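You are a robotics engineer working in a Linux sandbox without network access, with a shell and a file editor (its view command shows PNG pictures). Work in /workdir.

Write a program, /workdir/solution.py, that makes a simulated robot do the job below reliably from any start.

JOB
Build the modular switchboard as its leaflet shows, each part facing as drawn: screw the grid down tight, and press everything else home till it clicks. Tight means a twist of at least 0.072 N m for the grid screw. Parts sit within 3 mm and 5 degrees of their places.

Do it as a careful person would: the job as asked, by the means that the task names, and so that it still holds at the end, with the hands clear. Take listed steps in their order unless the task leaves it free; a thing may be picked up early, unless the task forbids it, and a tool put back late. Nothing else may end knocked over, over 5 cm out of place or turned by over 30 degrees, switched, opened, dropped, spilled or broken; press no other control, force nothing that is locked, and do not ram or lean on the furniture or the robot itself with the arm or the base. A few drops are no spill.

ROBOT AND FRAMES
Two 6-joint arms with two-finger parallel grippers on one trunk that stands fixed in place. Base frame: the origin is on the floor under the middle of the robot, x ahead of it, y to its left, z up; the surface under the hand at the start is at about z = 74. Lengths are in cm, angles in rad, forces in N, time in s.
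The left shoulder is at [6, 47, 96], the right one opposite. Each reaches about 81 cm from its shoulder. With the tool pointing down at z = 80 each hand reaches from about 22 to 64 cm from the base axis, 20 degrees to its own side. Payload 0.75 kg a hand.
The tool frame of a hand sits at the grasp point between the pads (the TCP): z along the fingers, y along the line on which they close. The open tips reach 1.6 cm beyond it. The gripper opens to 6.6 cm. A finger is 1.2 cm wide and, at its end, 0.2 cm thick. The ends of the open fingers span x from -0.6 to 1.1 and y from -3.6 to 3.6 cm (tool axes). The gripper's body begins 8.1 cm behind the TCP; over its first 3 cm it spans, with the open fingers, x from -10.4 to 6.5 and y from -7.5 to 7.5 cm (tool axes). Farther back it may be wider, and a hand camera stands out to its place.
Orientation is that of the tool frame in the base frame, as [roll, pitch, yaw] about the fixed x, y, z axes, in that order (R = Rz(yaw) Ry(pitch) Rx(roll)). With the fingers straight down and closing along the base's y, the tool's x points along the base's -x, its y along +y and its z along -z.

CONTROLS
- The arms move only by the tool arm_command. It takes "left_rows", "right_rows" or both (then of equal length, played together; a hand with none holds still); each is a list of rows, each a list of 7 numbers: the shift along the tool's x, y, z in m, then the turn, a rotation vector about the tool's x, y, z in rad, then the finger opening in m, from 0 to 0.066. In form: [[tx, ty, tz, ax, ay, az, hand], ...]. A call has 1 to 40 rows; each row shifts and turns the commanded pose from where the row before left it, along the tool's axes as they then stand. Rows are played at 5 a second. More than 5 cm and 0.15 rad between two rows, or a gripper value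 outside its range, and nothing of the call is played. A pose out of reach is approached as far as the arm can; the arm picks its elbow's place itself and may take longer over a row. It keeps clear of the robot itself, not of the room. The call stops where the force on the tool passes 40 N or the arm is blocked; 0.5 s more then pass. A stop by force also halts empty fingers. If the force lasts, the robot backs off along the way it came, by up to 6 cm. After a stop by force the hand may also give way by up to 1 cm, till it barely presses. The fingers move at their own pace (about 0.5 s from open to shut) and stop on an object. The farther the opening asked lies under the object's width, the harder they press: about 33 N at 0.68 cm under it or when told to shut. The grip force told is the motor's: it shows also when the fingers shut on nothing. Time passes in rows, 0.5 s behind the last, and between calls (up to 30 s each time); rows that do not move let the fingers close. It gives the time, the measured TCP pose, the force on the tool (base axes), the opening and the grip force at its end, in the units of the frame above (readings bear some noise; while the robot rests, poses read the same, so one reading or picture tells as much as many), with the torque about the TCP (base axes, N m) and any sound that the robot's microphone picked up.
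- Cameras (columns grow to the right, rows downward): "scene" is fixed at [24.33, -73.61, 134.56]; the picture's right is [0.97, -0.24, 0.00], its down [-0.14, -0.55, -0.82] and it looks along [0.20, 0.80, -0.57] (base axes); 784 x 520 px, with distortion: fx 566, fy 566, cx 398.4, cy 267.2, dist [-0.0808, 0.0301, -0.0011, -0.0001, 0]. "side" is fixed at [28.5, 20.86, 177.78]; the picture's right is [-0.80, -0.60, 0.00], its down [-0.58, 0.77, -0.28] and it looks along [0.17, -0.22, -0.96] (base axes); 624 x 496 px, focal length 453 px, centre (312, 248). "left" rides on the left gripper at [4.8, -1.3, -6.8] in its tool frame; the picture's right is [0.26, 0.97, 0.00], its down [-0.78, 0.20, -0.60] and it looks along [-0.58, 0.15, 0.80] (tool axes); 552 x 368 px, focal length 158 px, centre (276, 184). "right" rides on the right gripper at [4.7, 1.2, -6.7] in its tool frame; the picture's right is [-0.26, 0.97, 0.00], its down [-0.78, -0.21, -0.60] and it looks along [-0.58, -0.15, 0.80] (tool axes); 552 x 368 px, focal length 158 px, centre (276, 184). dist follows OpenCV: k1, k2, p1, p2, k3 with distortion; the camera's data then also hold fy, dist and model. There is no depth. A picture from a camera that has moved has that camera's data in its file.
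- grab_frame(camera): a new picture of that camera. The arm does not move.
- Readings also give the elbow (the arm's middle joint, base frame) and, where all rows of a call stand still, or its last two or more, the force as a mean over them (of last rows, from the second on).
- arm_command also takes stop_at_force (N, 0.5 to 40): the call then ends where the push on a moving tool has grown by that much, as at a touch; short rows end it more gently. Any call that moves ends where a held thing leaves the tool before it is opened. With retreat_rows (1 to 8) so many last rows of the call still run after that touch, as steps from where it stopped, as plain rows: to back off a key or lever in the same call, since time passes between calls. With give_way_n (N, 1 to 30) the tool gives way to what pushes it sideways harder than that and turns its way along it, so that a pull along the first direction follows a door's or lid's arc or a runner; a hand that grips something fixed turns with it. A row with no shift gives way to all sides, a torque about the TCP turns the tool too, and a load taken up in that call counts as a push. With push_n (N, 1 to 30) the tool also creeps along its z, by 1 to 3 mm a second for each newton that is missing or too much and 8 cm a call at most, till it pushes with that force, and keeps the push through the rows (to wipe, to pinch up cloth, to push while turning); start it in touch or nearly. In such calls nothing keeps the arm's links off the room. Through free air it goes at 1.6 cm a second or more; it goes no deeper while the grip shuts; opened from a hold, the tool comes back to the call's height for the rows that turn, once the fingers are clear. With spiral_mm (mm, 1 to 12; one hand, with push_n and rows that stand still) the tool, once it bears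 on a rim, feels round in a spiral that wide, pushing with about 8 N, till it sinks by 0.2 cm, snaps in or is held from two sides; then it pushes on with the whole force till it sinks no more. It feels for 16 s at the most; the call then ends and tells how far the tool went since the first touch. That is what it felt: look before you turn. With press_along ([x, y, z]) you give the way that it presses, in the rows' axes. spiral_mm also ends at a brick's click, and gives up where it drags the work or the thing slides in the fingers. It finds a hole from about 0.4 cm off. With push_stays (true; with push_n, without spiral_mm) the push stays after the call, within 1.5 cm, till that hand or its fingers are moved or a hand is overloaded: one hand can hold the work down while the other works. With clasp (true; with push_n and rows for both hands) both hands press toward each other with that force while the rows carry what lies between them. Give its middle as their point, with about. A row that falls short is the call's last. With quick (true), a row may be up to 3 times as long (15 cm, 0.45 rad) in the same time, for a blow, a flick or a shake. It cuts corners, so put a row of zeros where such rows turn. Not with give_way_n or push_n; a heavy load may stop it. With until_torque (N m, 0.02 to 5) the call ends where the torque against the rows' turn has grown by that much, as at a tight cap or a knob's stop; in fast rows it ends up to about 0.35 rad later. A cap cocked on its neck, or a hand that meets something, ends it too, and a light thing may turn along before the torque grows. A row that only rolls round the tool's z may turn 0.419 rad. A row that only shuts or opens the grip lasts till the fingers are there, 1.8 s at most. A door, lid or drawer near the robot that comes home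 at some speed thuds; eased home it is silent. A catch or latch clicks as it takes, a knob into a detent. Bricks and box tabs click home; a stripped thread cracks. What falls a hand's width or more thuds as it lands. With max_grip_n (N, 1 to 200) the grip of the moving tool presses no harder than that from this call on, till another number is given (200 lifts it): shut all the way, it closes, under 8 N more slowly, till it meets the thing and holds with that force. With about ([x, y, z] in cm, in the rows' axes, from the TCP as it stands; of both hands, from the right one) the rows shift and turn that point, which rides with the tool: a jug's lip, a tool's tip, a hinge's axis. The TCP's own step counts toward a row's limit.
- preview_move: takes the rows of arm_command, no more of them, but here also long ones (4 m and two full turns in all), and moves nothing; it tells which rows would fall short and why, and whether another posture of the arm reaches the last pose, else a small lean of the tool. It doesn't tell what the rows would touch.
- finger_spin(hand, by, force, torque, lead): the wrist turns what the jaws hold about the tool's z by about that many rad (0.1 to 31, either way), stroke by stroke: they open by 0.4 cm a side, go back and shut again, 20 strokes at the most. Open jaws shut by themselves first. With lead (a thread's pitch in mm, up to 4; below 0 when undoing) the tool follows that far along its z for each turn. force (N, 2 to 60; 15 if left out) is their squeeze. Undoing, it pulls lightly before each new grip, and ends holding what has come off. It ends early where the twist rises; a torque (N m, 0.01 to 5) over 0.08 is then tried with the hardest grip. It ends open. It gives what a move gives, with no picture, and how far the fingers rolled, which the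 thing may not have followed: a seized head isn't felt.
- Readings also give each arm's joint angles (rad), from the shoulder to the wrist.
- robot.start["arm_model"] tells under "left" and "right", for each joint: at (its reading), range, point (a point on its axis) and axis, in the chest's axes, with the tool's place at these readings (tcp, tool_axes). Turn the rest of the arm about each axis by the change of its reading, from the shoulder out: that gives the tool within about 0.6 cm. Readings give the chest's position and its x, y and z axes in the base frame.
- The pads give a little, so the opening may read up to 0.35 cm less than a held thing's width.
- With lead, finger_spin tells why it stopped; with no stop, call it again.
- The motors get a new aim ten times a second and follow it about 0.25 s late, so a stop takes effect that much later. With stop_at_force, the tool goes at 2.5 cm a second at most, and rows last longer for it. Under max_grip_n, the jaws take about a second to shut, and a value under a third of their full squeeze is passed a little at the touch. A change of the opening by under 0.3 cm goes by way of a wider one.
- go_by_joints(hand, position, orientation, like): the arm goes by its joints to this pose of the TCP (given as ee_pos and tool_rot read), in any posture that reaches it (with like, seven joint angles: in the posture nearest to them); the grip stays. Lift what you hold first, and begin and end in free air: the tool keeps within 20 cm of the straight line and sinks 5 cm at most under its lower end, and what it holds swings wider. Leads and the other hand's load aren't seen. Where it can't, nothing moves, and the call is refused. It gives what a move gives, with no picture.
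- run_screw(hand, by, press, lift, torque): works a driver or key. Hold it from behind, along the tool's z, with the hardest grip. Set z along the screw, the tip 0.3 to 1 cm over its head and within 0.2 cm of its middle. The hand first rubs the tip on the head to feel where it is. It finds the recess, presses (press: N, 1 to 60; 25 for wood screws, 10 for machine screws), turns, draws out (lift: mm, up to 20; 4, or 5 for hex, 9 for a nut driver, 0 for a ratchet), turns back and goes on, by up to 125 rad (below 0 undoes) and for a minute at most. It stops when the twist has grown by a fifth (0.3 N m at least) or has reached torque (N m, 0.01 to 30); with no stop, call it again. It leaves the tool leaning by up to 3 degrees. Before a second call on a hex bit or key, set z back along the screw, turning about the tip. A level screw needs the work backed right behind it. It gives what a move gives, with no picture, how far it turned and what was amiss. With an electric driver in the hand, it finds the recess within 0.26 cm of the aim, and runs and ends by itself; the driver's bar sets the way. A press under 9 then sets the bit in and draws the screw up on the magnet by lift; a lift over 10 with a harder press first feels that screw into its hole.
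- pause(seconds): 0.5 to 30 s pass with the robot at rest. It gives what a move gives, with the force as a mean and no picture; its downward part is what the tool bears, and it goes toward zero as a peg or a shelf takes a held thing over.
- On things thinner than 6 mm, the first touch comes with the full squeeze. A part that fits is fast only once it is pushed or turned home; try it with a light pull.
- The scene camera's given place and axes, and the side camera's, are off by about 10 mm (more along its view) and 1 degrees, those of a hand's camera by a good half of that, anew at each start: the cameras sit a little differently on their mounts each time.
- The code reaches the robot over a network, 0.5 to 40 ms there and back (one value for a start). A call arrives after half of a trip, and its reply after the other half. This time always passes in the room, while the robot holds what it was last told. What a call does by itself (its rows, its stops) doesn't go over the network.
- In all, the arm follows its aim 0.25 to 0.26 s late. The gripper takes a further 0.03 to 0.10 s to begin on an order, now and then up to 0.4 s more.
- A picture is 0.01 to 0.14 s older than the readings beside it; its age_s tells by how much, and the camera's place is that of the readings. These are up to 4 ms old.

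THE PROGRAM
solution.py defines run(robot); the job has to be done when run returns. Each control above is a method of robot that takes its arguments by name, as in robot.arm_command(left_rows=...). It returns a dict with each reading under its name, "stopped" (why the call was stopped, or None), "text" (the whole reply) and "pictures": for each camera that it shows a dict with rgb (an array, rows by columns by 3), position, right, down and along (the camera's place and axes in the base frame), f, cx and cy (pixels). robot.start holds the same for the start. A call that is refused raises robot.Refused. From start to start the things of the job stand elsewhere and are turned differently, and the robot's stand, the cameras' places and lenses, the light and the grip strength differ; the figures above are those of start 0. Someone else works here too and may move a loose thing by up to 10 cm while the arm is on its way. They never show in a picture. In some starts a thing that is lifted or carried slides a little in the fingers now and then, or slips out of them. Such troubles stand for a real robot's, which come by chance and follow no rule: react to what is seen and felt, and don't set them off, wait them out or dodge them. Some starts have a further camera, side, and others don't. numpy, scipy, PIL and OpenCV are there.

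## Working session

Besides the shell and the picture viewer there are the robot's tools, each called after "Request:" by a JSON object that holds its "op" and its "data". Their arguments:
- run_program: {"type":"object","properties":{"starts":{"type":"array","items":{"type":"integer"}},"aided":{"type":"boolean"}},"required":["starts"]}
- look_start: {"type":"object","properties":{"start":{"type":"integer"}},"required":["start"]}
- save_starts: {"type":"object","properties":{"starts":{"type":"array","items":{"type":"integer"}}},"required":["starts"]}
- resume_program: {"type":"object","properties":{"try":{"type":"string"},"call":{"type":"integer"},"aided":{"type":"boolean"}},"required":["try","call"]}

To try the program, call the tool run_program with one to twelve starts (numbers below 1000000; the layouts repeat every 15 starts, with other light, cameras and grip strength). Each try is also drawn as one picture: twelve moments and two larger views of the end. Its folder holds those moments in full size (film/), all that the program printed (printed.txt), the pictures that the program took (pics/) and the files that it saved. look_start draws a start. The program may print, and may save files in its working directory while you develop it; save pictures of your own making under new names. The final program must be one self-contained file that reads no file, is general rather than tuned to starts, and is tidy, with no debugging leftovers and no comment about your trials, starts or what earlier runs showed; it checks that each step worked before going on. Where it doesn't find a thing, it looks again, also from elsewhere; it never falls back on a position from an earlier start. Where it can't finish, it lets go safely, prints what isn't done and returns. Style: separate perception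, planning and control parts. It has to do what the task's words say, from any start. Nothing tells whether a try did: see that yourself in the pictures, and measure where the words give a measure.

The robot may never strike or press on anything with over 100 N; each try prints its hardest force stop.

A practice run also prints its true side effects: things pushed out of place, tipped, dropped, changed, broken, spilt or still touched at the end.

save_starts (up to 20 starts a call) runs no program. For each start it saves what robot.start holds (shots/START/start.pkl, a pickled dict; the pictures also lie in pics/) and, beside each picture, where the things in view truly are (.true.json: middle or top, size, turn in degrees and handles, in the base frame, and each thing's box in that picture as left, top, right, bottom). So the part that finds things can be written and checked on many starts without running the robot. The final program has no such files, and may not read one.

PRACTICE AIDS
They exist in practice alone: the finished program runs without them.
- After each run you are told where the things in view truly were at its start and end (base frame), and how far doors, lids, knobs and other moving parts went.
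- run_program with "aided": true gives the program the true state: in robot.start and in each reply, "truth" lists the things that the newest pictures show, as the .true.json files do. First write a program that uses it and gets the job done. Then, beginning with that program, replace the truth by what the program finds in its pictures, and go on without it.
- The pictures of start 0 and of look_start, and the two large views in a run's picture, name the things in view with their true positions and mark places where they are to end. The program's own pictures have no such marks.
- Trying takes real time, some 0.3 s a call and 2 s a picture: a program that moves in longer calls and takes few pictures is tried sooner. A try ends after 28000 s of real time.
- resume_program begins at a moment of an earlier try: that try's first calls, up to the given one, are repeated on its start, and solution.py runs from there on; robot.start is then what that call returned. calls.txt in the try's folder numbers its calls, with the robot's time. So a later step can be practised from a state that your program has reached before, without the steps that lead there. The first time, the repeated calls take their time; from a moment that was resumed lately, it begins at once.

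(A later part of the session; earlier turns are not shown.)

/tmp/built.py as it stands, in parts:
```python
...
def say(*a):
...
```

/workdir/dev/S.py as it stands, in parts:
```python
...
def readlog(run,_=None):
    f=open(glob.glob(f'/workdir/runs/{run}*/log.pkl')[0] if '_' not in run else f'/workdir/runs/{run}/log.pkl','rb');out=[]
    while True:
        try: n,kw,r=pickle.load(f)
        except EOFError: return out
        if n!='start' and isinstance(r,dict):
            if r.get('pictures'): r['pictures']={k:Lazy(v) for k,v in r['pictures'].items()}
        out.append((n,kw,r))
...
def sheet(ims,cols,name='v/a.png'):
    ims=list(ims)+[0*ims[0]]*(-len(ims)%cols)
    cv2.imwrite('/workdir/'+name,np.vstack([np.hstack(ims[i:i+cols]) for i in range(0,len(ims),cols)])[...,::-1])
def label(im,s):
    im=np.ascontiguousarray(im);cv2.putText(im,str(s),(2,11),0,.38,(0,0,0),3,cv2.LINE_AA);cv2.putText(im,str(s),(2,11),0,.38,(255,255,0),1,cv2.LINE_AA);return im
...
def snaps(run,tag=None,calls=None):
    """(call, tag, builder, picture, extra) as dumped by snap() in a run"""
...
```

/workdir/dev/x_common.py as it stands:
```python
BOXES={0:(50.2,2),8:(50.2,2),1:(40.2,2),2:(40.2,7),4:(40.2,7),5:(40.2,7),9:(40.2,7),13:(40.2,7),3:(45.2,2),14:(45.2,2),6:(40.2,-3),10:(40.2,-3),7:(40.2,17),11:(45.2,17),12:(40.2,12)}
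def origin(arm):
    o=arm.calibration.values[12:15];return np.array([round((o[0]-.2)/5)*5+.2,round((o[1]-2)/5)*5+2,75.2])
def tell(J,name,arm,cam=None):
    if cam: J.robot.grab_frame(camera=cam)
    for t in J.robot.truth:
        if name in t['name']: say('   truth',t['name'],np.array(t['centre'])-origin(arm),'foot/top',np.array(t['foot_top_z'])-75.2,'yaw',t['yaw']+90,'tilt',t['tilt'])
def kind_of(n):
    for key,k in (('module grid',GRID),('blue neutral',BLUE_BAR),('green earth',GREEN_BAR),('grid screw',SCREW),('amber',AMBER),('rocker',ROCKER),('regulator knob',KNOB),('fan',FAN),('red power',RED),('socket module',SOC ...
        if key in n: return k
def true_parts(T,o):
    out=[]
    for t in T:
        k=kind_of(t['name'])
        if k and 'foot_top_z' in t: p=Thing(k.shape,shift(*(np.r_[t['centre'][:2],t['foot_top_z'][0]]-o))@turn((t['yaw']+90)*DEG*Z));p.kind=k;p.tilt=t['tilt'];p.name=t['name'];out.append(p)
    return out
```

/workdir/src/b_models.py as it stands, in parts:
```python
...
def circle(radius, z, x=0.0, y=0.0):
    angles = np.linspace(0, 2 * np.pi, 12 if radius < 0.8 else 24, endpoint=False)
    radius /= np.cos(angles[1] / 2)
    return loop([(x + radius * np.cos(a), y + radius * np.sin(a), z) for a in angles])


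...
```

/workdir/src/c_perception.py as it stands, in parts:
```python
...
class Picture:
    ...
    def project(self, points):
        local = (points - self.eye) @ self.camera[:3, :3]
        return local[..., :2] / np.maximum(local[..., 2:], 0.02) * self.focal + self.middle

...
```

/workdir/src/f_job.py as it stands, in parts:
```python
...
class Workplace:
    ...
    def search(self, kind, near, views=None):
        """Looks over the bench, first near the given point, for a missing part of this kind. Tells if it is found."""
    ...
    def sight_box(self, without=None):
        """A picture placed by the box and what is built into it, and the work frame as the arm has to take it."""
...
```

```bash
cd /workdir; grep -vE "^\[[0-9]+\] (look|confirm|align|at|held)" runs/060_start57/say.txt | cut -c1-170 | head -75; sed -n 150,185p runs/057_start57/say.txt | cut -c1-170 | grep -vE "^\[[0-9]+\] (look|confirm|align|at|held)"
```

```text
[0] SEAT 4 fit the grid screw call 0 t 373.3
[0] PLAN grid screw [ 6.92 -21.92 -0.01] y-0.0 t0.0 right 3.63 True tool [ 7.01 -21.87 2.87] y30.0 t12.0 [0.05 -8.92 6.53] y60.0 t12.0
[33] lower 0.8 <2 -8 89|-0.3 -0.0 0.1> [-1.6 -2.4 3.9]
[34] lower 0.3 <15 24 85|0.4 -0.3 0.0> [2.4 2.1 8.3]
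[44] lower 0.9 <9 14 136|0.5 -0.2 -0.1> [0.9 0.2 6.8]
[60] lower 0.8 <-3 5 94|0.1 0.1 0.2> [-0.3 0.6 1.9]
[61] lower 0.3 <1 3 52|-0.0 0.1 0.1> [1. 2.1 10. ]
[72] stroke [0.01 0.05 0.03] 5.18 False w 0.78 7.3 0.09 [(-178.0, 79.7)]
[80] stroke [-0.06 0.01 -0.04] 5.19 False w 0.81 5.7 0.04 [(-113.0, 79.6)]
[89] stroke [0. -0. -0.05] 5.19 False w 0.78 0.1 0.04 [(-48.0, 79.6)]
[97] stroke [0.03 -0. 0. ] 5.19 False w 0.78 8.7 -0.02 [(15.0, 79.5)]
[108] stroke [0.02 -0.01 -0.05] 5.19 False w 0.78 0.1 0.03 [(79.0, 79.4)]
[117] stroke [0.05 -0.06 0.02] 5.19 False w 0.75 0.8 0.01 [(143.0, 79.4)]
[125] stroke [0.01 -0.04 0.02] 5.2 False w 0.83 0.6 0.01 [(-132.0, 79.3)]
[137] ! w 0.0 stopped in row 14 (left hand): the held thing left the tool
[137] stroke [-0.06 0.04 -0.08] 4.54 True w 0.0 -0.1 -0.02 [(132.0, 79.3)]
[149] proud 0.0 [0.05 -0.19 0.28]
[157] slack 0.78 [(179.0, 79.3)]
[159] SEAT 5 fit the grid screw call 159 t 569.9
[159] PLAN grid screw [-1.66 -40.52 -0.01] y-0.0 t0.0 right 14.53 [-4.6 -15.5 0. ] y0.0 t0.0 tool [-1.57 -40.48 2.87] y30.0 t12.0 [-4.52 -15.45 2.88] y30.0 t12.0
[179] set down <6 2 -2|-0.1 -0.2 -0.0> [-2.7 -4.1 0.8]
[181] PLAN grid screw [-4.6 -15.5 0. ] y0.0 t0.0 left 3.13 True tool [-4.55 -15.58 2.88] y-60.0 t12.0 [0. 9.1 6.53] y90.0 t12.0
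[209] lower 0.8 <6 2 118|0.2 -0.1 -0.3> [-0.1 -1.1 13.6]
[218] lower 0.9 <6 -7 118|-0.0 -0.2 -0.2> [0.4 -1.8 11.5]
[232] lower 0.8 <7 2 90|-0.0 -0.2 -0.1> [0.2 -0.4 5.5]
[233] lower 0.3 <18 -17 80|-0.2 -0.6 -0.3> [-0.2 -0.3 14.4]
[237] lower 0.3 <10 -21 76|-0.2 -0.4 -0.4> [-3.3 -0.5 12.8]
[241] lower 0.3 <-2 -22 75|-0.1 -0.2 -0.2> [-1.8 0. 9. ]
[245] lower 0.3 <7 -17 75|-0.4 -0.5 -0.3> [-1.2 0.3 9.8]
[249] lower 0.3 <3 -16 69|-0.1 -0.4 -0.1> [-0.5 -0.5 9.4]
[253] lower 0.3 <3 -17 65|-0.2 -0.2 -0.1> [-1.8 0.5 7.2]
[262] stroke [-0.04 -0.02 -0.04] 5.19 False w 0.78 3.3 0.04 [(178.0, 79.3), (-101.0, 80.2)]
[270] stroke [-0. 0.08 0.03] 5.2 False w 0.78 5.5 0.03 [(178.0, 79.3), (-28.0, 80.2)]
[282] stroke [0.35 0.05 0.72] 3.65 True w 0.34 4.2 0.02 [(178.0, 79.3), (84.0, 80.1)]
[291] stroke [-0.07 -0.01 -0.04] 0 False w 0.23 0.3 -0.02 [(178.0, 79.3), (23.0, 80.2)]
[299] stroke [-0.03 -0.1 0.02] 0 False w 0.26 0.9 0.05 [(178.0, 79.3), (22.0, 80.1)]
[306] stroke [-0.04 0.05 -0.02] 0 False w 0.26 4.0 -0.02 [(178.0, 79.3), (26.0, 80.3)]
[313] stroke [-0.05 0.04 -0. ] 0 False w 0.26 3.9 0.02 [(178.0, 79.3), (27.0, 80.1)]
[316] FAILURE the fingers miss the screw's head
[323] stroke [-0.05 0.03 0.02] 0 False w 0.26 7.2 0.0 [(178.0, 79.3), (26.0, 80.2)]
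[330] stroke [-0. -0.02 -0.01] 0 False w 0.26 3.4 0.01 [(178.0, 79.3), (26.0, 80.2)]
[339] stroke [0.01 0.03 -0.05] 0 False w 0.26 -0.2 0.04 [(178.0, 79.3), (26.0, 80.3)]
[346] stroke [-0.01 0.01 -0.05] 0 False w 0.26 7.1 0.04 [(178.0, 79.3), (24.0, 80.2)]
[349] FAILURE the fingers miss the screw's head
[356] stroke [-0.02 0.04 -0. ] 0 False w 0.26 3.3 0.01 [(178.0, 79.3), (27.0, 80.1)]
[363] stroke [0.03 -0.01 -0.04] 0 False w 0.26 1.5 0.0 [(178.0, 79.3), (28.0, 80.2)]
[370] stroke [-0.02 0. -0.03] 0 False w 0.26 4.8 0.03 [(178.0, 79.3), (26.0, 80.1)]
[379] stroke [0. 0.02 0. ] 0 False w 0.26 -0.1 -0.02 [(178.0, 79.3), (27.0, 80.2)]
[382] FAILURE the fingers miss the screw's head
[391] stroke [-0.06 0.02 0.04] 0 False w 0.26 -0.1 0.01 [(178.0, 79.3), (36.0, 80.5)]
[398] stroke [0.01 0.04 -0.02] 0 False w 0.26 4.6 0.03 [(178.0, 79.3), (26.0, 80.2)]
[405] stroke [-0.03 0.04 -0.04] 0 False w 0.26 6.1 0.03 [(178.0, 79.3), (21.0, 80.2)]
[412] stroke [-0.01 0.04 0.03] 0 False w 0.26 1.9 -0.06 [(178.0, 79.3), (22.0, 80.2)]
[415] FAILURE the fingers miss the screw's head
[423] stroke [0.07 -0.01 0.05] 0 False w 0.26 0.0 0.01 [(178.0, 79.3), (23.0, 80.3)]
[430] stroke [-0.02 -0.04 -0.02] 0 False w 0.26 3.6 0.04 [(178.0, 79.3), (21.0, 80.2)]
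[437] stroke [0.01 0.05 -0. ] 0 False w 0.26 7.4 0.01 [(178.0, 79.3), (21.0, 80.2)]
[445] stroke [-0.07 -0.03 -0.04] 0 False w 0.26 0.3 0.01 [(178.0, 79.3), (22.0, 80.3)]
[448] FAILURE the fingers miss the screw's head
[455] stroke [-0.03 -0.06 0. ] 0 False w 0.26 2.7 0.01 [(178.0, 79.3), (-5.0, 80.3)]
[462] stroke [-0.02 0.05 -0.03] 0 False w 0.26 6.1 0.01 [(178.0, 79.3), (-4.0, 80.1)]
[469] stroke [0.05 0.1 0.01] 0 False w 0.26 1.3 0.01 [(178.0, 79.3), (-5.0, 80.2)]
[476] stroke [-0.03 0. 0.02] 0 False w 0.26 3.9 0.04 [(178.0, 79.3), (-19.0, 80.1)]
[479] FAILURE the fingers miss the screw's head
[486] stroke [-0.02 0.01 -0.01] 0 False w 0.26 2.0 -0.04 [(178.0, 79.3), (-43.0, 80.1)]
[493] stroke [-0.05 -0.07 -0.04] 0 False w 0.26 3.6 0.03 [(178.0, 79.3), (-44.0, 80.1)]
[500] stroke [-0.04 0.05 -0.04] 0 False w 0.26 3.5 0.07 [(178.0, 79.3), (-57.0, 80.2)]
[509] stroke [0.01 -0.05 -0.01] 0 False w 0.26 -0.6 -0.01 [(178.0, 79.3), (-4.0, 80.2)]
[512] FAILURE the fingers miss the screw's head
[521] stroke [0.05 -0.04 0.04] 0 False w 0.26 -0.3 0.0 [(178.0, 79.3), (-1.0, 80.2)]
[528] stroke [0.05 -0.02 -0.01] 0 False w 0.26 5.0 -0.01 [(178.0, 79.3), (6.0, 80.2)]
[535] stroke [0.04 0.04 -0.04] 0 False w 0.26 4.3 0.04 [(178.0, 79.3), (2.0, 80.2)]
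[542] stroke [0.05 0.04 -0.02] 0 False w 0.26 4.1 0.01 [(178.0, 79.3), (6.0, 80.2)]
[545] FAILURE the fingers miss the screw's head
[549] END clock 991.4 real 510.18 cpu 41.01 MB 146
[437] SEAT 5 fit the grid screw call 437 t 598.6
[437] PLAN grid screw [-1.66 -40.52 -0.01] y-0.0 t0.0 right 14.54 [-4.6 -15.5 0. ] y0.0 t0.0 tool [-1.57 -40.48 2.87] y30.0 t12.0 [-4.52 -15.45 2.88] y30.0 t12.0
[457] set down <3 8 2|0.0 0.0 0.1> [-3. -5.3 3.2]
[459] PLAN grid screw [-4.6 -15.5 0. ] y0.0 t0.0 left 3.14 True tool [-4.55 -15.58 2.88] y-60.0 t12.0 [0.05 9.08 6.53] y60.0 t12.0
[476] turned 0.63 0.5 [0.17 9.33 9.04] y60.0 t11.6 [0.04 9.07 5.66] y-0.8 t0.6
[476] FAILURE the grid screw has shifted in the fingers
[489] set down <8 -1 -10|-0.0 -0.2 0.1> [2.5 -1.1 -0.6]
[491] PLAN grid screw [-0.1 14.5 0. ] y0.0 t0.0 left 3.04 True tool [-0.1 14.6 2.88] y90.0 t12.0 [-0.08 8.95 6.53] y-150.0 t12.0
[521] lower 0.8 <7 -1 86|-0.1 -0.2 -0.1> [0.1 -0.3 4.5]
[522] lower 0.3 <19 4 82|-0.0 -0.2 0.2> [-2.3 3.3 12.5]
[531] lower 0.9 <10 -12 131|-0.3 -0.3 0.1> [0.1 0.2 13.6]
[544] lower 0.8 <16 3 132|-0.1 -0.2 0.1> [-1.5 1.1 11.3]
[548] lower 0.8 <25 5 124|-0.5 -0.5 0.3> [1. 1. 9.8]
[552] lower 0.8 <16 4 85|-0.1 -0.2 0.2> [2.4 -0.7 2.3]
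```

```bash
cd /workdir && python3 -m dev.calls 060_start57 225-284 | grep -n grab | head -20; sed -n 1,40p dev/show.py; grep -E "^\[(19[0-9]|2[0-5][0-9])\]" runs/060_start57/say.txt | cut -c1-200
```

```text
from dev.S import *
import dev.S as S;S._SAY[0]=''
ims=[];sc=1.0
for a in sys.argv[1:]:
    if ':' not in a: sc=float(a);continue
    run,c=a.split(':');done=set();names=[l.split()[-1] for l in open(f'/workdir/runs/{run}/calls.txt')];LG=readlog(run,False);cs=[next(j for j in range(i,len(LG)) if LG[j][0]=='grab_frame') for i in map(int,c.split(','))];got={}
    for i,t,J,p,x in snaps(run,None,cs):
        if i in done: continue
        done.add(i);L=J.arm.load
        if t=='confirm':
            m,s=examine([p],x.kind,x.pose,[J.box,*J.parts(x)]);im=overlay(p,[s or x],[J.box,*J.parts(x)],sc);txt=f'{m:.2f} col {colour_miss([p],s or x,[]):.2f}'
        elif t=='hold':
            f=locate_held(p,L.shape,J.arm.holds)[0];im=overlay(p,[Thing(L.shape,p.tool@f.pose)],[],sc);txt=f'{f.found}/{f.sought}'
        else:
            try: q,_=J.sight_box(x)
            except Failure: q=p
            H=[Thing(L.shape,q.tool@L.pose)] if L else [];im=overlay(q,[J.box,*J.built]+H,[],sc);txt=f'{J.fit.found}/{J.fit.sought}' if J.fit else ''
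        got[i]=label(im,f'{run} {i} {t} {txt}')
    LG=readlog(run)
    ims+=[got[i] if i in got else label(cv2.resize(list(LG[i][2]['pictures'].values())[0]['rgb'],None,fx=sc,fy=sc),i) for i in cs]
sheet(ims,min(len(ims),int(1660//ims[0].shape[1])))
[191] at <6 -13 6|-0.0 -0.1 -0.1> [-5.2 7.5 1.9]
[194] held 36 45 <-3 1 2|-0.7 -0.2 -0.0> w 0.78
[198] align 2.4 0.39 <-29 -3 156|-1.4 2.5 -0.0> box 318 332 [0.2 9.02 3.22] y-0.8 t0.5 hold 40 45 <-16 7 33|-1.4 1.3 0.1> 0.39
[200] align 2.4 0.08 <-2 -8 0|-0.1 0.1 -0.0> box 314 347 [0.21 9.07 3.22] y-0.7 t0.3 hold 40 45 <-16 7 33|-1.4 1.3 0.1> 0.39
[201] align 1.82 0.14 <-1 -5 55|0.0 0.0 0.0> box 316 348 [0.2 9.04 3.25] y-0.6 t0.2 hold 40 45 <-16 7 33|-1.4 1.3 0.1> 0.39
[203] align 1.82 0.06 <2 -6 8|0.1 -0.1 0.0> box 308 341 [0.17 9.07 3.21] y-0.7 t0.2 hold 40 45 <-16 7 33|-1.4 1.3 0.1> 0.39
[208] align 1.82 0.02 <0 0 6|0.2 0.1 0.0> box 304 340 [0.2 9.05 3.21] y-0.7 t0.2 hold 40 45 <-16 7 33|-1.4 1.3 0.1> 0.39
[209] lower 0.8 <6 2 118|0.2 -0.1 -0.3> [-0.1 -1.1 13.6]
[214] align 2.4 0.4 <-37 1 159|-1.6 4.1 -0.0> box 317 330 [0.19 9. 3.23] y-0.8 t0.2 hold 40 46 <-0 6 0|-35.0 -7.7 -147.2> 0.39
[216] align 2.4 0.05 <-4 -5 5|-0.1 0.1 -0.0> box 324 349 [0.22 9.05 3.2 ] y-0.7 t0.2 hold 40 46 <-0 6 0|-35.0 -7.7 -147.2> 0.39
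[218] lower 0.9 <6 -7 118|-0.0 -0.2 -0.2> [0.4 -1.8 11.5]
[220] align 1.82 0.79 <79 -20 19|0.2 -0.2 0.0> box 313 346 [0.21 9.05 3.2 ] y-0.7 t0.2 hold 40 46 <-0 6 0|-35.0 -7.7 -147.2> 0.17
[225] align 1.82 0.08 <-0 8 -6|0.0 -0.0 0.0> box 299 336 [0.19 9.02 3.2 ] y-0.7 t0.2 hold 40 46 <-0 6 0|-35.0 -7.7 -147.2> 0.17
[230] align 1.82 0.07 <-7 7 -5|-0.2 0.1 -0.0> box 308 333 [0.21 9.04 3.22] y-0.9 t0.3 hold 40 46 <-0 6 0|-35.0 -7.7 -147.2> 0.17
[232] lower 0.8 <7 2 90|-0.0 -0.2 -0.1> [0.2 -0.4 5.5]
[233] lower 0.3 <18 -17 80|-0.2 -0.6 -0.3> [-0.2 -0.3 14.4]
[237] lower 0.3 <10 -21 76|-0.2 -0.4 -0.4> [-3.3 -0.5 12.8]
[241] lower 0.3 <-2 -22 75|-0.1 -0.2 -0.2> [-1.8 0. 9. ]
[245] lower 0.3 <7 -17 75|-0.4 -0.5 -0.3> [-1.2 0.3 9.8]
[249] lower 0.3 <3 -16 69|-0.1 -0.4 -0.1> [-0.5 -0.5 9.4]
[253] lower 0.3 <3 -17 65|-0.2 -0.2 -0.1> [-1.8 0.5 7.2]
```

```bash
cd /workdir && grep -n "^def " dev/S.py && cat > /tmp/a.py <<'EOF'
from dev.S import *
import dev.S as S;S._SAY[0]=''
LG=readlog('060_start57',False)
cs=[i for i in range(254,330) if LG[i][0]=='grab_frame']
print(cs)
ims=[]
for i,t,J,p,x in snaps('060_start57','box',cs[:6]):
    q,_=J.sight_box(x)
    c=q.project(np.array([0,9,5.0]))
    x0,y0=int(c[0]-35),int(c[1]-35)
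    im=cv2.resize(np.asarray(q.rgb,np.uint8)[y0:y0+70,x0:x0+70],None,fx=6,fy=6,interpolation=cv2.INTER_CUBIC)
    for pt,col in (((0,9,4.6),(255,0,0)),((0,9,5.5),(0,255,0))):
        u=(q.project(np.array(pt))-[x0,y0]+.5)*6;cv2.circle(im,tuple(int(v) for v in u),3,col,-1)
    ims.append(label(im,f'{i} {np.round(q.eye-[0,9,5])}'))
sheet(ims,3)
EOF
python3 - < /tmp/a.py
```

```text
11:def readlog(run,_=None):
19:def overlay(pic,things,others=(),sc=2,fingers=False):
25:def P4(p,R):
30:def replay(run,n=None,cal=None):
44:def fitdims(make,dims,groups,reaches=(3,2,2),sig=.15):
67:def zoom(pic,things,centre,half=45,sc=4,others=(),gamma=1):
74:def set5(ks=range(6)):
80:def all_true(n):
86:def views_of(P,kind,far=18):
96:def survey(n):
103:def closeup(pic,centre,half=3.2,n=200,things=(),others=(),up=Z,gamma=1):
112:def sheet(ims,cols,name='v/a.png'):
115:def label(im,s):
117:def fitted(n):
122:def all_views(kind,far=20,sets=SETS,cache={}):
134:def mosaic(P,z,xs=(-16,22),ys=(-43,42),c=.1):
142:def builder(n):
161:def seat_calls(run):
163:def snaps(run,tag=None,calls=None):
173:def helds(kind=None):
178:def cal_pictures(LG,side):
[258, 266, 274, 287, 295, 303, 310, 320, 327]
```

View /workdir/v/a.png

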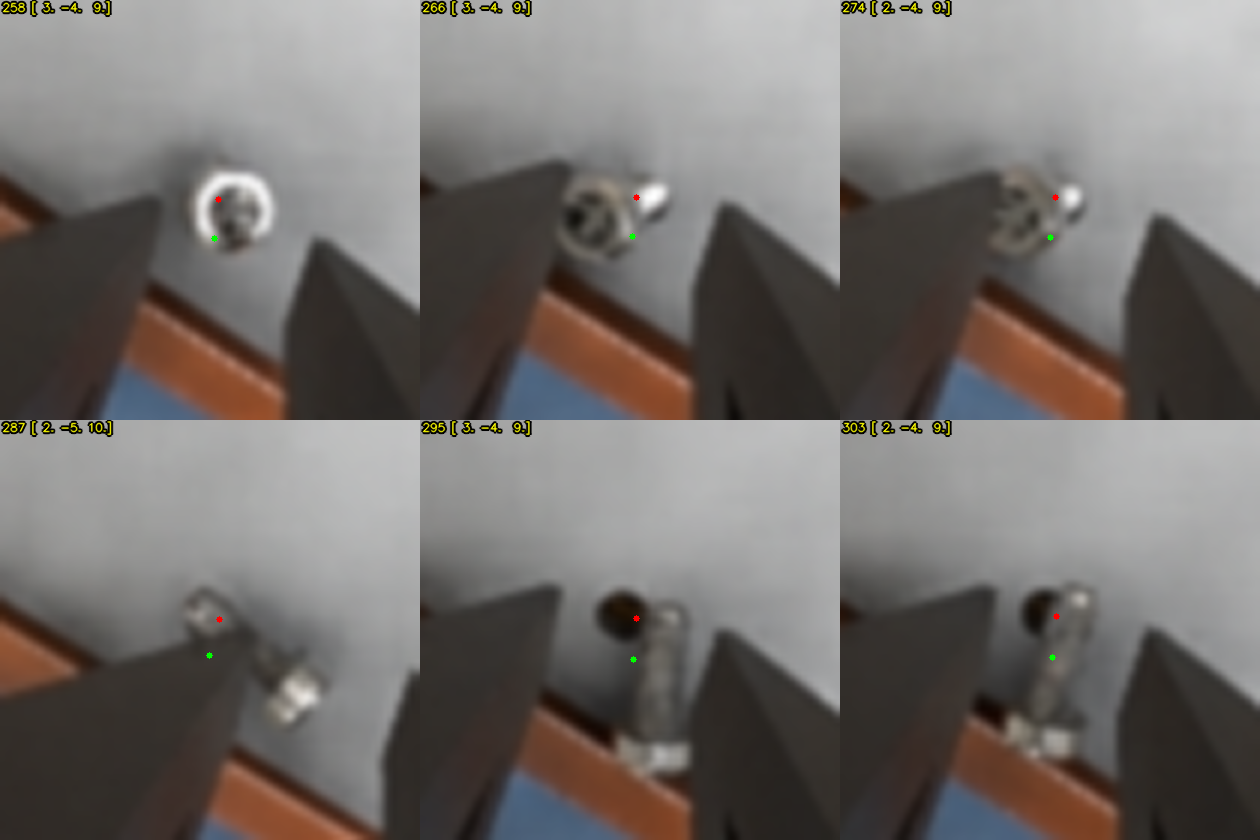

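```bash
cd /workdir && cat > /tmp/a.py <<'EOF'
import glob,re
for f in sorted(glob.glob('runs/05[17]_start*/say.txt')):
    out=[];on=False
    for l in open(f):
        if 'SEAT' in l:
            on='fit the grid screw' in l
            if on: out.append('\n   ')
        if on:
            m=re.search(r'lower (\S+) <(\S+) (\S+) (\S+)\|',l)
            if m: out.append({'0.8':'g','0.3':'M','0.9':'='}[m[1]]+m[4]+('(%s,%s)'%(m[2],m[3]) if m[1]=='0.3' else ''))
            if 'FAILURE' in l: out.append('F')
            m=re.search(r'stroke .* w (\S+) .*\[(.*)\]',l)
            if m and out[-1][0]!='s': out.append('s'+str(max(map(float,re.findall(r', (\d+\.\d)\)',m[2])),default='')))
    print(f[5:-8],' '.join(out)[:420])
EOF
python3 - < /tmp/a.py
```

```text
051_start0 Traceback (most recent call last):
  File "<stdin>", line 10, in <module>
KeyError: '0.7'
```

```bash
cd /workdir && sed -i "s/{'0.8':'g','0.3':'M','0.9':'='}\[m\[1\]\]/{'0.8':'g','0.3':'M','0.9':'='}.get(m[1],m[1]+':')/; s/05\[17\]/057/" /tmp/a.py && python3 - < /tmp/a.py
```

```text
057_start45 
    g92 M88(22,11) =143 g87 M46(-0,-14) s79.7 
    g136 =133 g102 M84(18,-1) M47(2,-10) s79.7
057_start46 
057_start48 
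    g84 M49(-1,-1) s79.7 
    g71 M49(7,8) s79.7
057_start49 
057_start50 
    g93 M92(15,11) =141 g85 M52(-3,-3) s79.7 
    g67 M56(0,3) s79.7
057_start52 
    g77 M39(-5,-1) s79.7 
    g82 M40(1,0) s79.7
057_start53 
    g68 M66(10,5) s79.8 
    F F F F F F F F
057_start54 
    g120 =116 g75 M46(7,-3) s79.7 
    g98 M53(9,12) s79.7
057_start56 
    g67 M44(-0,-5) s79.7 
    F F F F F F F F
057_start57 
    g91 M84(23,28) =138 g135 g132 g103 M42(7,28) s80.2 
    F g86 M82(19,4) =131 g132 g124 g85 M73(33,20) M70(21,15) M53(35,4) s79.7
057_start58 
    g72 M49(-4,-6) s79.7 
    g131 =118 g142 g141 g142 g136 g131 g129 F F F F F F F F
057_start59 
    g64 M46(-8,-5) s79.7 
    g81 M55(1,9) s79.7
```

```bash
cd /workdir && sed -n 1,345p src/d_planning.py
```

```text
# ======================================================================================
# Planning
# ======================================================================================

LEANS = lattice(*[np.linspace(-40, 40, 9) * DEG] * 2, [0])
ATTITUDES = np.array([turn(lean) @ turn(roll * Z) @ FINGERS_DOWN for lean in LEANS[length(LEANS) < 43 * DEG]
                      for roll in np.arange(-180, 180, 20) * DEG])
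FINGER_GAP, SEAT_GAP = 0.9, 0.25  # how much wider than a part the fingers open: on the bench, and in the box
# Manners of taking a part: how far the fingers are skewed and leant against it, which closing undoes, and their gap.
SQUARE = (0, 0, FINGER_GAP)
AWKWARD = [*lattice(np.arange(-45, 46, 15) * DEG, [0], [FINGER_GAP]), *lattice([0], np.arange(-20, 21, 10) * DEG, [0.4])]
RELAY_COST, SKEW_COST = 5, 12
CRAMPED = 14  # the cost from which on it may pay to move other parts out of the way first
STROKE = 5.2  # how far the wrist turns a screw in one go
SWING = np.linspace(0.84, -0.84, 22)  # the headings through which a level hand turns the upright screwdriver
DRIVER_RELAY = shift(*RACK_PLACES[0] + np.array([0, 1.6, -0.35])) @ turn(-93.7 * DEG * X) @ shift(z=-HANDLE)


class Failure(Exception):
    """A step did not work."""


def strain(arm, tools, reserve=1.0):
    """How hard it is for the arm to work finely at these tool poses; infinite where it has not that much in reserve."""
    linkage, q = arm.linkage, arm.calibration.joints(tools)
    spare = (np.minimum(q - linkage.low, linkage.high - q) / [0.1, 0.04, 0.1, 0.1, 0.06, 0.15]).min(-1)
    bend = np.minimum(q[..., 2], (q + arm.calibration.error(q))[..., 2]) - linkage.crank
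    stretch = 1 / np.sin(np.maximum(bend, 0.1) / 2)
    cost = 0.5 * np.maximum(stretch - 2, 0) ** 2 + np.maximum(2 - spare, 0) ** 2
    spare = np.min([spare, bend / 0.3, linkage.posture * q[..., 4] / 0.3, (2.2 - abs(q[..., 3])) / 0.6], 0)
    return np.where(spare > reserve, cost, np.inf)


def clearance(body, tools, things):
    """For each tool pose, the least room between the body (points with their margins) and the things."""
    points, margins = body
    if tools[..., 0, 0].size * len(points) > 40_000:
        return np.concatenate([clearance(body, half, things) for half in np.array_split(tools, 2)])
    placed = points @ np.swapaxes(tools[..., :3, :3], -1, -2) + tools[..., None, :3, 3]
    room = np.full(placed.shape[:-1], 5.0)
    for thing in things:
        local = apply(inverse(thing.pose), placed)
        near = ((local > thing.shape.low - 4) & (local < thing.shape.high + 4)).all(-1)
        room[near] = np.minimum(room[near], thing.shape.distance(local[near]))
    return (room - margins).min(-1)


def within_reach(arm, tool, pivot=np.zeros(3)):
    """The tool pose, leant towards the shoulder about a point of its frame as far as it takes for the arm to reach it."""
    shoulder = apply(arm.calibration.base, arm.linkage.shoulder)
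    for _ in range(45):
        if length(tool[:3, 3] - tool[:3, 2] * arm.linkage.hand - shoulder) < arm.linkage.span - 1.2:
            break
        lean = DEG * unit(np.cross(shoulder - tool[:3, 3], tool[:3, 2]))
        tool = nudged(tool @ shift(*pivot), np.r_[0, 0, 0, lean]) @ shift(*-pivot)
    return tool


def backed_off(tools, distance):
    """The tool poses drawn back upwards, square to the line on which the fingers close."""
    closing, result = tools[..., :3, 1], tools.copy()
    result[..., :3, 3] += distance * unit(Z - closing * closing[..., 2:])
    return result


def sweep(arm, start, goal, pace=1.0):
    """Tool poses, a row apart, along a straight line; the last joint turns evenly, within its range."""
    rolls = arm.calibration.joints(np.array([start, goal]))[:, 5]
    swing = unit(np.cross(start[:3, 2], goal[:3, 2])) * np.arccos(np.clip(start[:3, 2] @ goal[:3, 2], -1, 1))
    way = goal[:3, 3] - start[:3, 3]
    count = int(max(length(way) / 3.5, (np.ptp(rolls) + length(swing) + length(way[:2]) / 50) / 0.13) / pace) + 1
    poses = []
    for fraction in np.arange(1, count) / count:
        pose = within_reach(arm, nudged(start, fraction * np.r_[way, swing]))
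        roll = rolls[0] + fraction * (rolls[1] - rolls[0]) - arm.calibration.joints(pose)[5]
        poses.append(pose @ turn(arm.linkage.sense * roll * Z))
    return poses + [goal]


def route(arm, goal, things):
    """The lowest free way to the goal: straight up, across, and straight down."""
    start, body = arm.tool, arm.body()
    tips = [pose[2, 3] for pose in (start, goal)]
    best, least = None, np.inf
    retreats = np.array([(0, 0), (-5, 0), (0, 5), (-10, 0), (-3, 10)]) * [1, np.sign(arm.linkage.shoulder[1])]
    for retreat, rise in itertools.product(retreats, (0, 1.5, 3, 4.5, 6, 8, 10, 13, 16)):
        ends = [within_reach(arm, shift(z=max(min(tips) + rise - pose[2, 3], 0)) @ pose) for pose in (start, goal)]
        stops = [ends[0], *(within_reach(arm, shift(*retreat) @ end) for end in ends if retreat.any()), ends[1]]
        across = [pose for a, b in itertools.pairwise(stops) for pose in sweep(arm, a, b)]
        if np.isinf(strain(arm, np.array(across))).any():
            continue
        room = clearance(body, np.array([ends[0], *across]), things)
        risk = (np.maximum(1.8 - room, 0) ** 3).sum()
        if room.min() > -0.6 and risk < 0.9 * least:
            best, least = sweep(arm, start, ends[0], 0.6) + across + sweep(arm, ends[1], goal, 0.5), risk
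        if least == 0:
            break
    if best is None:
        raise Failure("there is no free way for the arm")
    return best


def viewpoints(arm, target, distance, things, glance=0.0):
    """Free tool poses from which the hand camera has the target in the open part of its picture, a glance aside."""
    eye = arm.calibration.mount[:3, 3]
    tools, outward = ATTITUDES.copy(), unit(eye * [1, 1, 0])
    tools[:, :3, 3] = target - tools[:, :3, :3] @ (eye + distance * apply(turn(glance * outward), unit(Z - 0.2 * outward)))
    tools = tools[strain(arm, tools) < 2]
    return tools[clearance(arm.body(), tools, things) > 2]


def search_pattern(near):
    """Points to look at, each with the camera's distance: three rounds over the bench, outwards from a point."""
    views = []
    for distance, offset in ((17, 0), (14, 4), (21, -3)):
        targets = lattice(np.array([-10, 2, 13]) + offset / 2, np.arange(-36, 37, 9) + offset, [2])
        targets[:, 2] += 3 * (abs(targets[:, :2]) < [BOX_X, BOX_Y]).all(1)
        views += [(target, distance) for target in targets[np.argsort(length(targets[:, :2] - near[:2]))]]
    return views


@functools.cache
def grasps(kind):
    """Tool poses in the part's frame that hold it, the part's width between the pads, and what speaks against each."""
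    tools, widths, costs = [], [], []
    for (point, line, width), half, pitch in itertools.product(kind.grips, (0, np.pi), np.arange(-180, 180, 6) * DEG):
        across = shift(*point) @ turn(unit(np.cross(X, line)) * np.arccos(line[0])) @ turn((half + np.pi / 2) * Z)
        steep = kind is SCREW and abs(np.sin(pitch)) > 0.6
        for setback in (0, 0.28 * np.sign(pitch))[:1 + steep]:  # keeps the tips off the mat where a screw lies
            tools.append(across @ shift(setback) @ turn(pitch * Y) @ FINGERS_DOWN @ shift(*-PAD))
            widths.append(width)
            shallow, shaft_hidden = point[2] > kind.grips[0][0][2], kind is SCREW and tools[-1][2, 0] > -0.15
            costs.append(8 * shallow + 12 * (setback != 0) + 1.5 * shaft_hidden)
    return np.array(tools), np.array(widths), np.array(costs)


def posture_cost(arm, tools):
    tilt = np.arccos(np.clip(-tools[..., 2, 2], -1, 1))
    camera_high = np.maximum(tools[..., 2, 0], 0)
    cost = strain(arm, tools) + (tilt / (30 * DEG)) ** 2 + (tools[..., 2, 1] / 0.15) ** 2 + 2 * camera_high
    return np.where((tilt < 56 * DEG) & (abs(tools[..., 2, 1]) < 0.4), cost, np.inf)


def crowding_cost(arm, tools, opening, things):
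    """The cost of the hand's nearness to things while it comes down to the tool poses."""
    opening, descent = min(opening, WIDEST), np.array([backed_off(tools, rise) for rise in (0, 1, 2.5, 4.5)])
    body = hand_points(opening, arm.calibration.mount)
    exposed = [thing for thing in things if isinstance(thing, Part) and thing.exposed]
    room = np.min([clearance(body, poses, [thing for thing in things if thing not in exposed]) for poses in descent], 0)
    costs = np.where(room > -0.1, (np.maximum(0.6 - room, 0) / 0.33) ** 2, np.inf)
    for part in exposed:
        near = np.flatnonzero(np.isfinite(costs) & (length(tools[:, :3, 3] - part.pose[:3, 3]) < 20))
        if len(near):
            poses = descent[:3, near]
            rim = (apply(part.pose, part.shape.edges[:, 0]) - poses[..., None, :3, 3]) @ poses[..., :3, :3]
            room = np.minimum([clearance(body, at, [part]) for at in poses], finger_distance(rim, opening).min(-1)).min(0)
            wanted = 1.4 if part.pose[0, 3] < MAT_X[0] + 2 else 0.85
            costs[near] += np.where(room > 0, (np.maximum(wanted - room, 0) / 0.3) ** 2, np.inf)
    return costs


def grasp_costs(arm, tools, openings, things):
    """What it costs to have the hand at each of the tool poses, with the fingers that far open."""
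    costs = posture_cost(arm, tools)
    for opening in set(openings):
        chosen = (costs < 30) & (openings == opening)
        costs[chosen] += crowding_cost(arm, tools[chosen], opening, things)
    return np.where((costs < 30) & (openings < WIDEST), costs, np.inf)


def askew(tools, widths, skew, lean, gap):
    """The grasps skewed about the upright through their pads and leant sideways, and the openings that they need."""
    turned, sideways = tools.copy(), unit(np.cross(tools[:, :3, 1], Z))
    turned[:, :3, :3] = Rotation.from_rotvec(skew * Z + lean * sideways).as_matrix() @ tools[:, :3, :3]
    turned[:, :3, 3] += (tools[:, :3, :3] - turned[:, :3, :3]) @ PAD
    return turned, (widths + 2.3 * abs(np.sin(skew))) / np.cos(skew) + 0.5 * abs(lean) + gap


@dataclass
class Carry:
    """One way to take a part and to put it somewhere else."""
    cost: float = np.inf
    arm: object = None
    take: np.ndarray = None  # the tool in the part's frame as the fingers close
    opening: float = 0.0
    held: np.ndarray = None  # the part in the tool's frame once they have closed
    width: float = 0.0
    goal: np.ndarray = None
    final: bool = True  # whether the goal is the part's seat, and not a place to change the grasp
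    then: object = None  # the carry that is to follow

    def ends(self, pose):
        """The tool's poses wherever it takes or leaves a part that starts from this pose."""
        return [pose @ self.take, self.goal @ inverse(self.held), *(self.then.ends(self.goal) if self.then else ())]


def cheapest(carries):
    return min(carries, key=lambda carry: carry.cost, default=Carry())


def plan_direct(arms, kind, pose, goals, things, gap=FINGER_GAP, manners=(SQUARE,)):
    """The best way to move a part to one of the goals in a single grasp, which opens by the gap there."""
    tools, widths, drawbacks = grasps(kind)
    carries = []
    for arm, manner in itertools.product(arms, manners):
        takes, openings = askew(pose @ tools, widths, *manner)
        costs = grasp_costs(arm, takes, openings, things) + SKEW_COST * length(np.subtract(manner, SQUARE)) + drawbacks
        usable = np.flatnonzero(np.isfinite(costs))
        for goal in goals if len(usable) else ():
            total = costs[usable] + 1.5 * grasp_costs(arm, goal @ tools[usable], widths[usable] + gap, things)
            i = usable[total.argmin()]
            carries.append(Carry(total.min(), arm, inverse(pose) @ takes[i], openings[i], inverse(tools[i]), widths[i], goal))
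    return cheapest(carries)


def free_places(kind, rests, things):
    """Poses on the mat, in these ways of resting, where the part has room all round; for a plate, the empty racks."""
    if kind.plate:
        places = np.array([shift(*place) @ t for place in RACK_PLACES for t in kind.turns(2)])
        return places[clearance((kind.shape.surface() * 0.9, 0), shift(z=0.3) @ places, things) > 0.1]
    spots = [shift(*spot) for spot in lattice(np.arange(-10.6, 18, 1.5), np.arange(-38, 38, 1.5), [0])]
    yaws = kind.turns(1 if kind.symmetry == ROUND and len(rests) == 1 else 12)
    places = (np.array(spots)[:, None] @ np.array([yaw @ rest for yaw in yaws for rest in rests])).reshape(-1, 4, 4)
    corners = kind.shape.corners() @ np.swapaxes(places[:, :3, :3], 1, 2) + places[:, None, :3, 3]
    places = places[((corners[..., 0] > MAT_X[0]) & (abs(corners[..., 1]) < MAT_Y[1])).all(1)]
    places = np.random.default_rng(0).permutation(places)[:12_000]
    others = [thing for thing in things if thing.shape is not BENCH]
    for points, rise in ((kind.shape.corners(), 0), (kind.shape.surface(), 0), (kind.shape.surface(), 1.5)):
        places = places[clearance((points, 0), shift(z=rise) @ places, others) > 1.0]
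    return places


def plan_relay(arms, part, places, things, goals=(), manners=(SQUARE,)):
    """A carry to one of the places; where goals are given, to one from which a second carry leads to them."""
    tools, widths, drawbacks = grasps(part.kind)

    def ease(ends):
        costs = np.full(len(places), np.inf)
        for arm in arms:
            there = np.min([grasp_costs(arm, *end, things) for end in ends], 0) + drawbacks
            usable = np.argsort(there)[:min(np.isfinite(there).sum(), 80)]
            here = posture_cost(arm, places[:, None] @ tools[usable])
            costs = np.minimum(costs, (there[usable] + here).min(1, initial=np.inf))
        return costs

    def toppling(poses):
        return (part.kind is SCREW) * (6 + np.maximum(MAT_X[0] + 5 - poses[..., 0, 3], 0))

    rough = ease([askew(part.pose @ tools, widths, *manner) for manner in manners]) + toppling(places)
    if goals:
        rough += ease([(goal @ tools, widths + SEAT_GAP) for goal in goals])
    best, tried = Carry(), 0
    while rough.min(initial=np.inf) < best.cost - 1 and tried < (10 if best.arm else 60):
        place, tried = places[rough.argmin()], tried + 1
        rough += 1.5 * (length(places[:, :3, 3] - place[:3, 3]) < 2) * (places[:, :3, 0] @ place[:3, 0] > 0.8)
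        first = plan_direct(arms, part.kind, part.pose, [place], things, manners=manners)
        first.cost += toppling(place)
        if goals:
            first.then = plan_direct(arms, part.kind, place, goals, things, SEAT_GAP)
            first.cost += first.then.cost
        best = cheapest([best, first])
    return replace(best, cost=best.cost + RELAY_COST, final=False)


def plan_towards(arms, parts, seat_pose, things):
    """Of these like parts the one that is the easiest to bring to the seat, and its next carry."""
    kind = parts[0].kind
    goals = [seat_pose @ t for t in kind.turns(kind.symmetry)]

    def direct(part, around):
        return plan_direct(arms, kind, part.pose, goals, around, SEAT_GAP)

    def relay(part, around):
        return plan_relay(arms, part, free_places(kind, [shift()], around), around, goals)

    def fetch(part, around):
        """Stands up what has fallen, and brings nearer what no hand can take squarely."""
        if tilt_of(part.pose) > 0.1 or np.isinf(plan_direct(arms, kind, part.pose, [part.pose], around).cost):
            return plan_relay(arms, part, free_places(kind, [shift()], around), around, manners=AWKWARD)
        return Carry()

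    def roll_over(part, around):
        """Lays what has fallen on its side, at a place where another grasp can stand it up."""
        if tilt_of(part.pose) > 0.6 and not kind.plate:
            sides = [rest @ t for rest in lying_poses(kind) if tilt_of(rest) < 2 for t in kind.turns(2)]
            upright = [shift(-4, 0, 10) @ t for t in kind.turns(4)]
            return plan_relay(arms, part, free_places(kind, sides, around), around, upright, AWKWARD)
        return Carry()

    best = parts[0], Carry()
    ways = (0, direct), (RELAY_COST + 4, relay), (99, fetch), (99, roll_over)
    for (good_enough, way), part in itertools.product(ways, parts):
        if best[1].cost > good_enough:
            carry = way(part, [thing for thing in things if thing is not part])
            best = min(best, (part, carry), key=lambda plan: plan[1].cost)
    return best


def plan_carry(arms, parts, seat_pose, things, loose):
    """The next part to take, and its carry: one of these like parts, or a loose one that is in the hand's way."""
    best = plan_towards(arms, parts, seat_pose, things)
    if best[1].cost < CRAMPED:
        return best
    movable = [other for other in loose if other not in parts and other.exposed]
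    part, carry = plan_towards(arms, parts, seat_pose, [thing for thing in things if thing not in movable])
    if carry.cost + CRAMPED < best[1].cost + RELAY_COST:
        ends = np.array(carry.ends(part.pose))
        kept_free = [Thing(Shape(solids=block(9, 5, -12, 2, -2)), end) for end in ends]
        nuisance = {other: crowding_cost(carry.arm, ends, carry.opening, [other]).max()
                    + 99 * (clearance((part.shape.surface(), 0), carry.goal, [other]) < 1) for other in movable}
        for other in sorted((other for other in movable if nuisance[other] > 2), key=nuisance.get, reverse=True):
            around = [thing for thing in things if thing is not other]
            aside = plan_relay(arms, other, free_places(other.kind, [shift()], around + kept_free), around)
            if aside.cost + 4 < best[1].cost:
                return other, aside
    if np.isinf(best[1].cost):
        raise Failure(f"no hand can take the {part.kind.name} where it lies")
    return best


def plan_set_down(arm, things):
    """A free place near the hand where it can stand or lay down what it holds."""
    kind = arm.load.kind
    lying = [rest @ t for rest in lying_poses(kind) for t in kind.turns(kind.outlines)]
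    for rests in ([shift()], lying):
        places = free_places(kind, rests, things)
        tools = places @ inverse(arm.load.pose)
        costs = posture_cost(arm, tools) + 0.05 * length(tools[:, :3, 3] - arm.tool[:3, 3])
        near = np.argsort(costs)[:200]
        costs = costs[near] + crowding_cost(arm, tools[near], arm.width + FINGER_GAP, things)
        if np.isfinite(costs).any():
            return places[near[costs.argmin()]]
    raise Failure(f"there is no place to put the {kind.name} down")


def plan_press(arms, part, point, things):
    """The arm, the opening and the tool's pose with which the fingertips touch the part on both sides of the point."""
    tools, widths, _ = grasps(part.kind)
    tools, openings = part.pose @ tools, (0.78 if part.kind is FAN else 0.5) * widths
    lowest = FINGERTIP - np.clip(5 * tools[:, 2, :1], -0.48, 0.48) * X
    tools[:, :3, 3] = point - (tools[:, :3, :3] @ lowest[..., None])[..., 0]
    costs = np.array([grasp_costs(arm, shift(z=0.2) @ tools, openings, things) for arm in arms])
    if np.isinf(costs.min()):
        raise Failure(f"no hand can press on the {part.kind.name}")
    arm, best = np.unravel_index(costs.argmin(), costs.shape)
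```

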